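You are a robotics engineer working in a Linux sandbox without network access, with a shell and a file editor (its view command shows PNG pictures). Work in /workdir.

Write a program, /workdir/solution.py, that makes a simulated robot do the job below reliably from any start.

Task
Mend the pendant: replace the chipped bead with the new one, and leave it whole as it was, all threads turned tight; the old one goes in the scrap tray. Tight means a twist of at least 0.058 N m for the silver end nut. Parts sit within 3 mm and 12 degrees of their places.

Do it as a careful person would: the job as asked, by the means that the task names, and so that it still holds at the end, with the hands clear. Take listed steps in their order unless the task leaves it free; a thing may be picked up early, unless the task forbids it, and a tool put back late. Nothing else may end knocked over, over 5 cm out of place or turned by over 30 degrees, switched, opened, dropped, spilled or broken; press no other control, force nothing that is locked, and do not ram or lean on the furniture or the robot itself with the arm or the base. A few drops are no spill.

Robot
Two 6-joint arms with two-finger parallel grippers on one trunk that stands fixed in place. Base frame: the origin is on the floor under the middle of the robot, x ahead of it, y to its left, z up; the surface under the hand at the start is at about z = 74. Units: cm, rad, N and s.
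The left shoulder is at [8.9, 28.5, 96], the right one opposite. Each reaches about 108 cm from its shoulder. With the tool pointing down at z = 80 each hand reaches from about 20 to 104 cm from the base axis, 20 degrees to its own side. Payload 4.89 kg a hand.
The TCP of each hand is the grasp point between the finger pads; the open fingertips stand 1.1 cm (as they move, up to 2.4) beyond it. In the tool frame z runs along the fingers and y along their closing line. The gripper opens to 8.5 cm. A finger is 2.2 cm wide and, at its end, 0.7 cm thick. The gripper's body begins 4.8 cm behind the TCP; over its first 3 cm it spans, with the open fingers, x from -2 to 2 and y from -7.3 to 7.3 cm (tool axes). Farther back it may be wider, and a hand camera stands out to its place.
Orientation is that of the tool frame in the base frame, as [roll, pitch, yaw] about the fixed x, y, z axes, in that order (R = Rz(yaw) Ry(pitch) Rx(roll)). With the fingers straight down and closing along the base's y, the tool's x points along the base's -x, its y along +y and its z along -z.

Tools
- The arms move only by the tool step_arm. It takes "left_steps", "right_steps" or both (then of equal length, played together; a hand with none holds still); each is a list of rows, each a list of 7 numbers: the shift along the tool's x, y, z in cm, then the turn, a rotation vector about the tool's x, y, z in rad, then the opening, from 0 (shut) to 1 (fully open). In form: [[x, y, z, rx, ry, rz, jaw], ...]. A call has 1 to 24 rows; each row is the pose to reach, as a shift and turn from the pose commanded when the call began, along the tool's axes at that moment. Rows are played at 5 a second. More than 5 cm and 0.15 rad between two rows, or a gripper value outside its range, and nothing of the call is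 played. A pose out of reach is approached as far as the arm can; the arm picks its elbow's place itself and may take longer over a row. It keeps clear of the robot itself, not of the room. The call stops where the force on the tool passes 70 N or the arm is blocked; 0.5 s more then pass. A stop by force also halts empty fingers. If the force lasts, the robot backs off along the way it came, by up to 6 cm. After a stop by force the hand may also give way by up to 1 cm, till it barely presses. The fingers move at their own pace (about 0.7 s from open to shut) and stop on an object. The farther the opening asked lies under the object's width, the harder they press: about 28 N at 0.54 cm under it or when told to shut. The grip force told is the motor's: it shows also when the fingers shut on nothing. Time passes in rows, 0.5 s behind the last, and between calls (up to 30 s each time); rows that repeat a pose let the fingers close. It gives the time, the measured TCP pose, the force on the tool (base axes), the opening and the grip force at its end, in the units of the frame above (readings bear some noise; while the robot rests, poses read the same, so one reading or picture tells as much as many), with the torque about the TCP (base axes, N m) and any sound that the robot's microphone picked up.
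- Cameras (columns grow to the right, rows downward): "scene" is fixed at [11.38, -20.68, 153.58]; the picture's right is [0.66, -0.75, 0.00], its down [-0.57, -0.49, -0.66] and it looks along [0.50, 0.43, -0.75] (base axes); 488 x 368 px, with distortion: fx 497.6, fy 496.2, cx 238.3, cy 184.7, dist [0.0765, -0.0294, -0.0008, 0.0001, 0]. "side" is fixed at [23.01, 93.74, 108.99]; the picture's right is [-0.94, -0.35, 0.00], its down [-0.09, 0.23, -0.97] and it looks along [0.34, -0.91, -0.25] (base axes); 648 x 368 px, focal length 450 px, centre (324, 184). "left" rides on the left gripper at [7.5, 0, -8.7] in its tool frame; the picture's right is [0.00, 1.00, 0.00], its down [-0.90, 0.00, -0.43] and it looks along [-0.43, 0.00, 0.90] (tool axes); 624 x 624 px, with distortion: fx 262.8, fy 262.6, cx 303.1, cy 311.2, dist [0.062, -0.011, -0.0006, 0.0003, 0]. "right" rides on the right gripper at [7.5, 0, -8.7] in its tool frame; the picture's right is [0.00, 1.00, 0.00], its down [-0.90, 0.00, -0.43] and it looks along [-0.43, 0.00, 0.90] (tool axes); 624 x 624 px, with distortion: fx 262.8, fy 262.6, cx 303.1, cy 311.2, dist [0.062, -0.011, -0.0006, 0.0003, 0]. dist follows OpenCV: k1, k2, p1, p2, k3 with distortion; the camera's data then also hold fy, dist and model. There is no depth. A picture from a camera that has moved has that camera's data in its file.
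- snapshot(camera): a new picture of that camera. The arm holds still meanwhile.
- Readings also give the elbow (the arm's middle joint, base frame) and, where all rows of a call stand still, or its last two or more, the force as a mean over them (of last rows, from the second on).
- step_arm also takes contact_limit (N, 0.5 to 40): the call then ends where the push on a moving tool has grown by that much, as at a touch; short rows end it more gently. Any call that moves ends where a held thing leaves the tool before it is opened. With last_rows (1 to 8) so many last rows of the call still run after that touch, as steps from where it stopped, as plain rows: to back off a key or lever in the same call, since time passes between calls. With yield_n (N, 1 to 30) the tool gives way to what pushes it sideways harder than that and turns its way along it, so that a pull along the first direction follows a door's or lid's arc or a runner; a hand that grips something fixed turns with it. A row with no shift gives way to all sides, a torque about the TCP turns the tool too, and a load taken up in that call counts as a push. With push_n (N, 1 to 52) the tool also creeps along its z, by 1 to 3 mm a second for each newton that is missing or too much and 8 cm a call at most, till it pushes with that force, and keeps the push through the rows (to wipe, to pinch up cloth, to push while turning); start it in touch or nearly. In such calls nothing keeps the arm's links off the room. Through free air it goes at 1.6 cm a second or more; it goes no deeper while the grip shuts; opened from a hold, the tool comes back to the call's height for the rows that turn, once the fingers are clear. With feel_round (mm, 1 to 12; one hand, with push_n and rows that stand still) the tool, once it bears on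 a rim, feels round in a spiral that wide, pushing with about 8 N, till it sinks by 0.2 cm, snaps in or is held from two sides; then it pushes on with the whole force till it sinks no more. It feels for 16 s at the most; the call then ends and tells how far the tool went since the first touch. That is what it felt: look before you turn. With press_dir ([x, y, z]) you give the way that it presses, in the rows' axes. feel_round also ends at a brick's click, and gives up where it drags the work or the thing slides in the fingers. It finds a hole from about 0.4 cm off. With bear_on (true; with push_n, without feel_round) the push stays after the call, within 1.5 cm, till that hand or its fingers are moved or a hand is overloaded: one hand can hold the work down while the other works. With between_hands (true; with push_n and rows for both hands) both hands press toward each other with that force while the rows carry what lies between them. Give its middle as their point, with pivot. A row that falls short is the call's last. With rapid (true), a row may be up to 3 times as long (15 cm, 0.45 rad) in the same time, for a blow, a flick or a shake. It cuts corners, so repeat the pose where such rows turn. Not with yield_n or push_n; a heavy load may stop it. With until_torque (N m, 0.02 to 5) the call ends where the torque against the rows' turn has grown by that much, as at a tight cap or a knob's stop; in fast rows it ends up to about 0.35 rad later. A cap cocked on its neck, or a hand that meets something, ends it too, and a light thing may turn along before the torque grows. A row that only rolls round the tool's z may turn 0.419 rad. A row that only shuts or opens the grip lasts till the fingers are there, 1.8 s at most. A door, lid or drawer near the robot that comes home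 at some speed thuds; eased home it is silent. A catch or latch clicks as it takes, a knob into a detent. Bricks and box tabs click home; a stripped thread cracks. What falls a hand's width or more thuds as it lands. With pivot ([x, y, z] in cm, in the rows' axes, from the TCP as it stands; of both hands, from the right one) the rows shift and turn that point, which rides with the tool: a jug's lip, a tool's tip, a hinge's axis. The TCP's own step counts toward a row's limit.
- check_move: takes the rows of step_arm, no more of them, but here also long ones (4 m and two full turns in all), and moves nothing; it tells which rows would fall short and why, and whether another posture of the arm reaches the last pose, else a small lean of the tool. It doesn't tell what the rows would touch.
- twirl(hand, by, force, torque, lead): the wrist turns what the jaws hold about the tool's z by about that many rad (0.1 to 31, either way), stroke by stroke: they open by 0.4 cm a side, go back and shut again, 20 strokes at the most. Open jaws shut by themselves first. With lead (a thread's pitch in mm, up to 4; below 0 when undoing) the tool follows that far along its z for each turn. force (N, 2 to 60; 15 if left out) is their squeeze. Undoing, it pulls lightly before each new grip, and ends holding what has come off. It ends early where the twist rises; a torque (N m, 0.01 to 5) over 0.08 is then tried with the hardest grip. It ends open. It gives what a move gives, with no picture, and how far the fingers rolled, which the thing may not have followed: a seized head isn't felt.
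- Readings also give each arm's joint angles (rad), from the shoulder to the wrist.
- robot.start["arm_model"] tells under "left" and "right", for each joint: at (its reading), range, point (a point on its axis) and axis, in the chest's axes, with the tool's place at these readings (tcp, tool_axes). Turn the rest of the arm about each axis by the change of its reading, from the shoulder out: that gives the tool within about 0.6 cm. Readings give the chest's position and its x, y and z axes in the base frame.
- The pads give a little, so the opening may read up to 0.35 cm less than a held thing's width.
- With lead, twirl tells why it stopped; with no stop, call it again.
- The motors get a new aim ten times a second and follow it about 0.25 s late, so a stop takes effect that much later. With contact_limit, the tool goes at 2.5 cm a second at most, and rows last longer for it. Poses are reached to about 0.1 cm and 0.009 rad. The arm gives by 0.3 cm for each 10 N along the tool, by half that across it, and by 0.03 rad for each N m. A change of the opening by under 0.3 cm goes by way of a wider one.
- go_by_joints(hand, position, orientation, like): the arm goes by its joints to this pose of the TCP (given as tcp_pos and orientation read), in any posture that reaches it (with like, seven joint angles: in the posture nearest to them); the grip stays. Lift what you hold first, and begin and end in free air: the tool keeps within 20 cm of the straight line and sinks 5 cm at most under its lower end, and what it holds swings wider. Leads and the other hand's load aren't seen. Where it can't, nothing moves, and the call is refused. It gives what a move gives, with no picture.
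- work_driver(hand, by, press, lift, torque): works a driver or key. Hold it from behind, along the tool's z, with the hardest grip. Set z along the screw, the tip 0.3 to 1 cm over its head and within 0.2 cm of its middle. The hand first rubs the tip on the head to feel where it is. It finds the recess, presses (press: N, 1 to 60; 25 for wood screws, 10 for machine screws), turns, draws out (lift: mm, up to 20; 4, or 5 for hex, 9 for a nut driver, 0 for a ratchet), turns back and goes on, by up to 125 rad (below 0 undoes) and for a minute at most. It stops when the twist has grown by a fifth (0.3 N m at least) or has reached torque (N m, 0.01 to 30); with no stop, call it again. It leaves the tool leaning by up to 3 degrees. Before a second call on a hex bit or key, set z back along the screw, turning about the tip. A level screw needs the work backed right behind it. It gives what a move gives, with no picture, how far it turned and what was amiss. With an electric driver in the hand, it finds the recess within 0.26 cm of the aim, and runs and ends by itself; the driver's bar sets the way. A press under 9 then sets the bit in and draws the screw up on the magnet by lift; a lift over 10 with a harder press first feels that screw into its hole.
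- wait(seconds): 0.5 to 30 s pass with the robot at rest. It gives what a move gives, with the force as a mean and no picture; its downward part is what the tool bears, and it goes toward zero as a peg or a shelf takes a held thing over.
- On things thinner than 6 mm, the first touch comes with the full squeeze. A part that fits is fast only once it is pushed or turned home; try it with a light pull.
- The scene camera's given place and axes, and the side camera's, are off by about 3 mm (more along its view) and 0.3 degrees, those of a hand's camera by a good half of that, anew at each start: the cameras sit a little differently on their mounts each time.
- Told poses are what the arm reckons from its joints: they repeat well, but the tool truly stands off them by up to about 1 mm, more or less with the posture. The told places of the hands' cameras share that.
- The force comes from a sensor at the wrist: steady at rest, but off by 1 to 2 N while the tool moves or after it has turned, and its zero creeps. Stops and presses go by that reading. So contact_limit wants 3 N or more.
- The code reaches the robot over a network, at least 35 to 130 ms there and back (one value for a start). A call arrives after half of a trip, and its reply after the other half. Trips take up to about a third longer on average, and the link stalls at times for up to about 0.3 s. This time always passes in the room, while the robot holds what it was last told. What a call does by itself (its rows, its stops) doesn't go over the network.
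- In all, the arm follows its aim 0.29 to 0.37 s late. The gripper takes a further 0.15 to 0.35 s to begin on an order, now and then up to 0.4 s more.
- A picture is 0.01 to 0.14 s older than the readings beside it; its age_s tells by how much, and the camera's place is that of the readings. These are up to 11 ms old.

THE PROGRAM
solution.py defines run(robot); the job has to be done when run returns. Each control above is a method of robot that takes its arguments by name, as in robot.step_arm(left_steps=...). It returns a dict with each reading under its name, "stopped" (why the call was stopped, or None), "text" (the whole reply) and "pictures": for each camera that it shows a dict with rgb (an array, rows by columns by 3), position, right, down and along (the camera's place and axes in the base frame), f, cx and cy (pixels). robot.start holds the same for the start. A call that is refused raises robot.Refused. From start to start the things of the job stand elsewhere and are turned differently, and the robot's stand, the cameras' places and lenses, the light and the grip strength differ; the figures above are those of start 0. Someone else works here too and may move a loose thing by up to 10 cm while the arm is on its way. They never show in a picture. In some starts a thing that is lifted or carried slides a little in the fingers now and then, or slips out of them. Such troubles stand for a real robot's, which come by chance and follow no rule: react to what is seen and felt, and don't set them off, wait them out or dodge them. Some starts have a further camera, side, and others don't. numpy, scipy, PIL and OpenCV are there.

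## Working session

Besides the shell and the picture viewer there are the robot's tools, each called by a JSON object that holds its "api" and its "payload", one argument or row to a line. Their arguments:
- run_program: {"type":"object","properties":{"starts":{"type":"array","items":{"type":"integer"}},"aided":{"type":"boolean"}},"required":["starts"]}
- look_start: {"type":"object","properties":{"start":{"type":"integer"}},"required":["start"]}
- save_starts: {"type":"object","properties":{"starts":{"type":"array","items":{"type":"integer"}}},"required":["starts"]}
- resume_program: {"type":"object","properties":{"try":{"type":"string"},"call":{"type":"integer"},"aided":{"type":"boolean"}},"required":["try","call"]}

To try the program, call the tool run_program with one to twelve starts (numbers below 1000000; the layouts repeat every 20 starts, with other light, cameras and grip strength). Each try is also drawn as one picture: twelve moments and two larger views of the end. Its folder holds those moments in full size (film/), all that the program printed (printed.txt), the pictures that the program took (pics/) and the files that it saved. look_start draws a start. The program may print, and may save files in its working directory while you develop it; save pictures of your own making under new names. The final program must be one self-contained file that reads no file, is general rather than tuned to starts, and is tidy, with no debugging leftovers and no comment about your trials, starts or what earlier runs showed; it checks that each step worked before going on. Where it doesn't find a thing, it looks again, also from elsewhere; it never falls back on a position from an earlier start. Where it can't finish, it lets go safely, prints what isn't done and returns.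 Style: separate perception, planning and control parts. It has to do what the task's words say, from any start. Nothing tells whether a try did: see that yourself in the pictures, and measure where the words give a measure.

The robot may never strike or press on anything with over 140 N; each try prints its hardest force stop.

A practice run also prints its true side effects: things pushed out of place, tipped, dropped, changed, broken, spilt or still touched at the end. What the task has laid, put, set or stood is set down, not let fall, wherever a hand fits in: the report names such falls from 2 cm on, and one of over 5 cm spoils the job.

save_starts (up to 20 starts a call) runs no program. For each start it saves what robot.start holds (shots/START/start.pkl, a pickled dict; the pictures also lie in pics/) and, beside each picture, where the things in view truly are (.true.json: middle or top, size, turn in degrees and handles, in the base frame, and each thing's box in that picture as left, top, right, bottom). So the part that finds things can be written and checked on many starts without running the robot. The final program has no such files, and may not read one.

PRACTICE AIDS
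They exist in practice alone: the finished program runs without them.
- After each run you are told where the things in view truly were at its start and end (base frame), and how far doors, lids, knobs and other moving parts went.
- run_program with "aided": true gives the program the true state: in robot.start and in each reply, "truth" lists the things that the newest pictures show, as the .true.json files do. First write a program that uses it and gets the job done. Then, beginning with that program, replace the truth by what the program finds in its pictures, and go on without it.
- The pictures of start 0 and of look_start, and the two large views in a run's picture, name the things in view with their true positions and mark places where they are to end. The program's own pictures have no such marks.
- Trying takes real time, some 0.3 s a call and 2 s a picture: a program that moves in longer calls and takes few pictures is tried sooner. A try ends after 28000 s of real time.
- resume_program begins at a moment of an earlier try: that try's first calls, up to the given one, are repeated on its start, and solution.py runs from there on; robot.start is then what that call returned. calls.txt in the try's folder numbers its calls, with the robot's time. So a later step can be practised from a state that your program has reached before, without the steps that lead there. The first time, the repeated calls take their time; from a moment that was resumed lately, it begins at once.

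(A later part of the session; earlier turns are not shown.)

View /workdir/out/a.png

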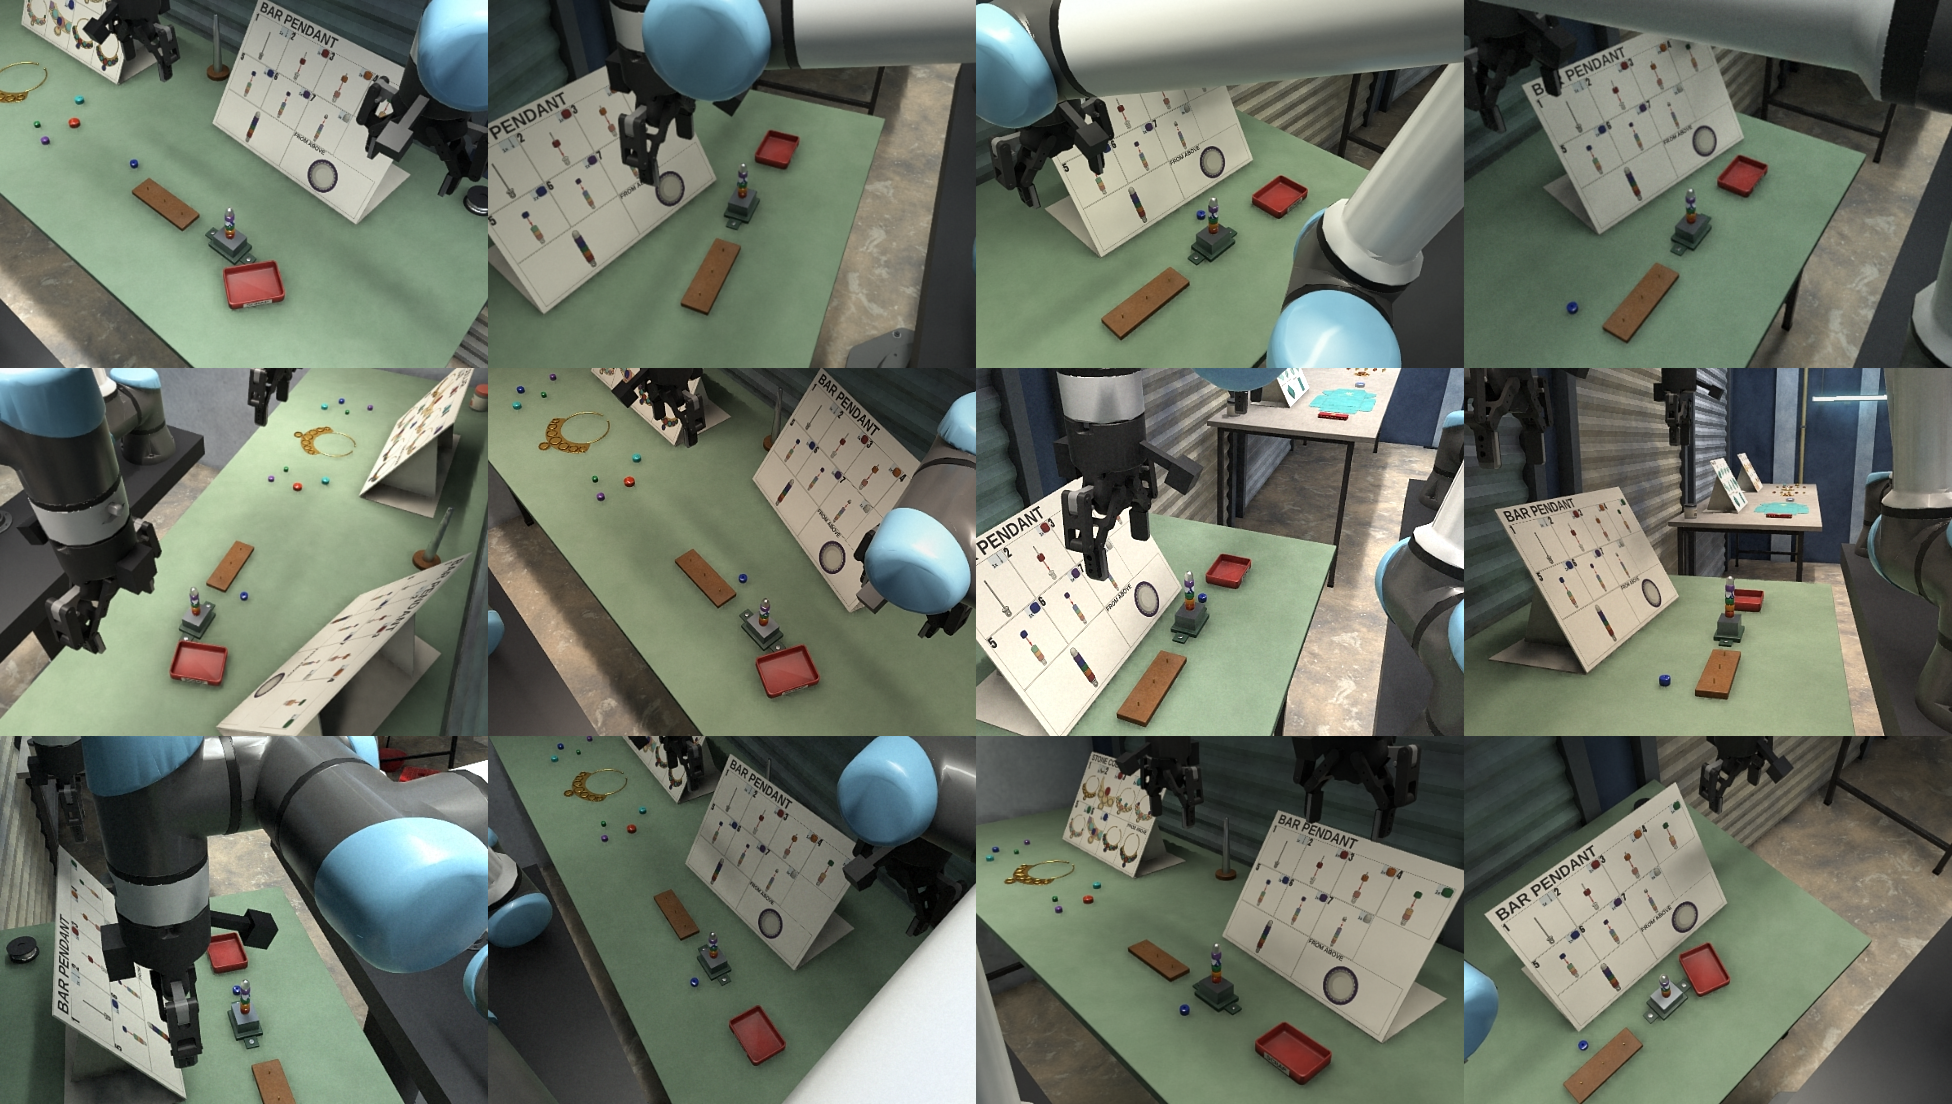

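View /workdir/out/b.png

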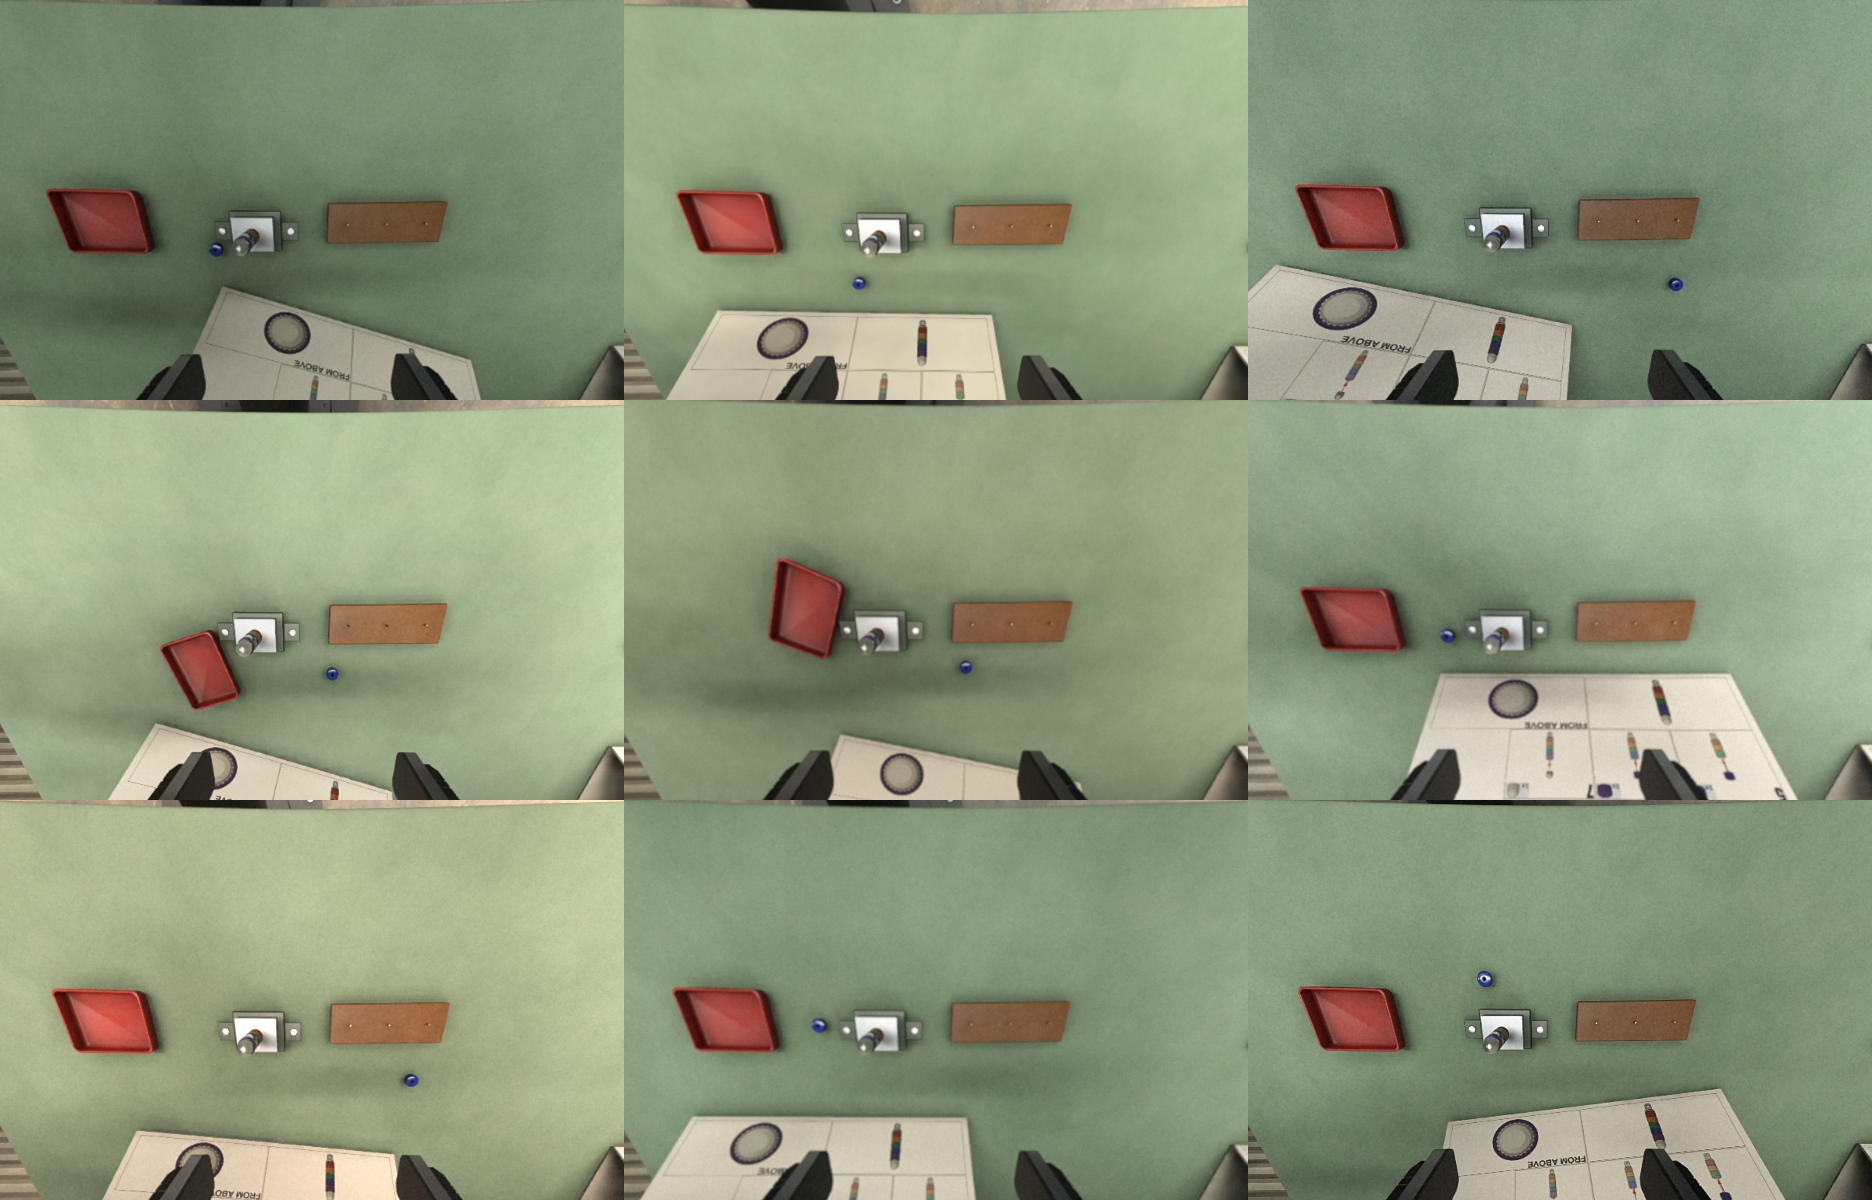

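```bash
cd /workdir/dev; cat > arm.py <<'E'
import cv2
import numpy as np
from scipy.spatial.transform import Rotation
UP = np.array([0.0, 0.0, 1.0])
FULL_GAP = 8.5
def tool_axes(yaw, lean=0.0):
    return Rotation.from_euler("yz", [np.pi - lean, yaw]).as_matrix()

class Arm:
    def __init__(self, robot, side):
        self.robot, self.side, self.reply = robot, side, robot.start
        self.place, self.axes = self.measured()
        self.yaw, self.lean = np.arctan2(-self.axes[0, 1], self.axes[1, 1]), 0.0
        self.gap = min(self.read("opening"), FULL_GAP)

    def read(self, name):
        return self.reply[f"{self.side}_{name}"]

    def measured(self):
        return np.array(self.read("tcp_pos"), float), Rotation.from_euler("xyz", self.read("orientation")).as_matrix()

    def play(self, steps, **limits):
        rows = [[*map(float, step), self.gap / FULL_GAP] for step in steps]
        self.reply = self.robot.step_arm(**{f"{self.side}_steps": rows}, **limits)
        shift, turn = self.axes @ steps[-1][:3], Rotation.from_rotvec(steps[-1][3:]).as_matrix()
        stop = self.reply["stopped"]
        if not stop:
            self.place, self.axes = self.place + shift, self.axes @ turn
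        elif "row's line" in stop and "contact_limit" in limits:
            self.place = self.place + shift * ((self.measured()[0] - self.place) @ shift) / (shift @ shift)
        else:
            self.place, self.axes = self.measured()
        return stop

    def move(self, place=None, yaw=None, lean=None, pace=3.0, **limits):
        start = np.r_[self.place, self.yaw, self.lean]
        goal = np.r_[self.place if place is None else place, self.yaw if yaw is None else yaw, self.lean if lean is None else lean]
        way = goal - start
        count = int(max(np.linalg.norm(way[:3]) / pace, np.linalg.norm(way[3:]) / 0.13)) + 1
        poses = np.linspace(start, goal, count + 1)[1:]
        for part in np.array_split(poses, (count + 22) // 23):
            steps = [np.r_[(pose[:3] - self.place) @ self.axes, Rotation.from_matrix(self.axes.T @ tool_axes(*pose[3:])).as_rotvec()] for pose in part]
            stop = self.play(steps, **limits)
            self.yaw, self.lean = part[-1][3:]
            if stop:
                return stop

    def jaws(self, gap):
        self.gap = gap
        self.play(np.zeros((1, 6)))

    def roll(self, angle, pace=0.41, sink=0., **limits):
        count = int(abs(angle) / pace) + 1
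        before = self.read("joint angles")[-1]
        stop = self.play(np.linspace(np.zeros(6), [0, 0, sink + 0.05 * angle / (2 * np.pi), 0, 0, angle], count + 1)[1:], **limits)
        self.yaw -= self.read("joint angles")[-1] - before if stop else angle
        return stop
E
cat > x12.py <<'E'
import pickle
def run(robot):
    A=Arm(robot,'left'); B=Arm(robot,'right'); T={}
    def upd(r):
        for t in r['truth']: T[t['name']]=t
    def snap(n):
        r=robot.snapshot(camera='left'); upd(r); r['truth']=list(T.values()); r['tcp']=A.measured(); pickle.dump(r,open(n+'.pkl','wb'))
    def C(n): return np.array(T[n]['centre'],float)
    def show(tag,n='silver end nut'):
        upd(A.reply); t=T[n]
        ex=[x[:200] for x in A.reply['text'].split('\n') if not x.startswith(('left','right','chest','time'))]
        print(tag,A.reply['time'],A.read('tcp_pos'),'yaw %.2f'%A.yaw,'j',A.read('joint angles')[-1],'F',A.read('force'),'T',A.read('ft_torque')[2],'op',A.read('opening'),A.read('finger_force'),t['centre'],t['yaw'],t['tilt'],ex or '')
    def at(p,z): return np.r_[p[:2],z]
    upd(robot.start)
    print(B.move(at(B.place,112),0,pace=4.5),B.move([40,-48,112],pace=4.5))
    print(A.move(at(A.place,110),0,pace=4.5),A.move([36,24,110],pace=4.5),A.move([33,24,96],lean=.5,pace=4.5)); snap('q0')
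    print(A.move([33,2,96],pace=4.5),A.measured()[0]); snap('q1')
    P=at(C('purple bead'),74)
    A.move(P+[2,-8,28],lean=0,pace=4.5); snap('s0'); A.move(P+[2,18,28],pace=4.5); snap('s1')
    A.gap=2.8
    A.move(at(P,92),1.4); A.move(at(P,89)); snap('p1'); A.roll(2.8); snap('p2'); A.roll(-1.4); snap('p0'); show('cal')
    def wind(j): A.roll(j-A.read('joint angles')[-1])
    wind(2.8); A.gap=2.4; A.move(at(P,86.95),pace=1)
    for i in range(8):
        if i: A.jaws(2.4); wind(2.8); A.move(at(P,86.95+min(.3,i*.045)))
        A.jaws(.85); wind(-2.8); show('un')
    A.move(A.place+[0,0,.7],pace=.5); snap('lift'); A.move(at(P,89),pace=1); A.roll(A.yaw); snap('r5'); show('off')
    def put(S,z,n):
        A.move(at(S,89),0,pace=2); A.move(at(S,z+.7),pace=2); A.move(at(S,z-.5),pace=.15,contact_limit=4); show('put',n); A.jaws(3); A.move(at(S,80),pace=2); snap('put'+n[:3]); A.move(at(S,89))
    S1,S2=P+[-11,4,0],P+[-11,11,0]
    put(S1,76.5,'silver end nut')
    for n,z,S,zz in (('purple bead',85.6,S2,76.5),('chipped bead',84.3,None,76.9)):
        A.move(at(P,89)); A.move(at(P,z),pace=1); A.jaws(.85); A.move(at(P,89),pace=1); snap('r'+n[:3]); show('took',n)
        if A.read('opening')<1.2: return
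        if S is None: S=C('scrap tray'); A.move(at(S,89),pace=2); snap('tray'); S=C('scrap tray')
        put(S,zz,n)
    for n,z in (('new bead',84.3),('purple bead',85.6),('silver end nut',87.0)):
        for k in range(2):
            c=C(n); d=P-c; yaw=0 if np.hypot(*d[:2])>14 or d[0]>0 else np.sign(d[1]+1e-3)*1.2
            if np.hypot(*d[:2])<9.5 and abs(d[1])>abs(d[0]): yaw=np.sign(d[1])*1.5
            A.move(at(c,89),yaw-1.2*np.sign(yaw+1e-3)); snap('f0'+n[:3])
            if np.linalg.norm(C(n)-c)<.3: break
        A.move(yaw=yaw); A.move(at(c,80)); snap('f1'+n[:3]); c=C(n); A.move(at(c,80))
        A.move(at(c,76.53),pace=1); A.jaws(.85); A.move(at(c,89),pace=2); A.move(at(P,89),0,pace=2); snap('h'+n[:3]); show('over',n)
        if A.read('opening')<1.2: return
        Q=P-(C(n)-A.measured()[0])
        if n[0]=='s': break
        A.move(at(Q,88.1),pace=1); s=A.move(at(Q,86.9),pace=.15,contact_limit=4); show('in',n)
        if s: return
        A.move(at(Q,z),pace=.4,contact_limit=5); show('in',n); A.jaws(3); A.move(at(P,89),pace=2); snap('on'+n[:3])
    wind(-2.8); A.move(at(P,88),pace=1); A.move(at(P,86.7),pace=.1,contact_limit=4); show('seat')
    for i in range(10):
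        if i: A.jaws(2.4); show('  open'); wind(-2.8); A.move(at(P,87.25-min(.3,i*.045))); A.jaws(.85)
        s=A.roll(5.6,until_torque=.06); show('on')
        if s and i>4: break
    for i in range(3):
        A.jaws(2.4); show('  open'); wind(-.5); A.move(at(P,86.95)); show('  back'); A.jaws(.85); show('  shut'); A.roll(1.15,pace=.05,until_torque=.08); show('tight')
    A.jaws(2.4); show('  open'); A.move(at(P,89),0); snap('end'); A.move(at(P,86.95),pace=1)
    if int(robot.start['left_tcp_pos'][0]*100)%2:
        for tq in (.12,.2,.4):
            A.reply=robot.twirl(hand='left',by=3.,force=60,torque=tq,lead=.5); show('twirl')
    else:
        A.jaws(.85)
        for i in range(10): A.roll(-.15,pace=.08); show('undo')
E
cat arm.py x12.py > ../solution.py; python3 -c "
from arm import *
print(tool_axes(0).round(2),tool_axes(.3,.5).round(2),(Rotation.from_rotvec([0,0,.3]).as_matrix()@Rotation.from_rotvec([0,-.5,0]).as_matrix()@np.diag([-1,1,-1.])).round(2))"
```

```text
[[-1.  0.  0.]
 [ 0.  1.  0.]
 [-0.  0. -1.]] [[-0.84 -0.3   0.46]
 [-0.26  0.96  0.14]
 [-0.48  0.   -0.88]] [[-0.84 -0.3   0.46]
 [-0.26  0.96  0.14]
 [-0.48  0.   -0.88]]
```

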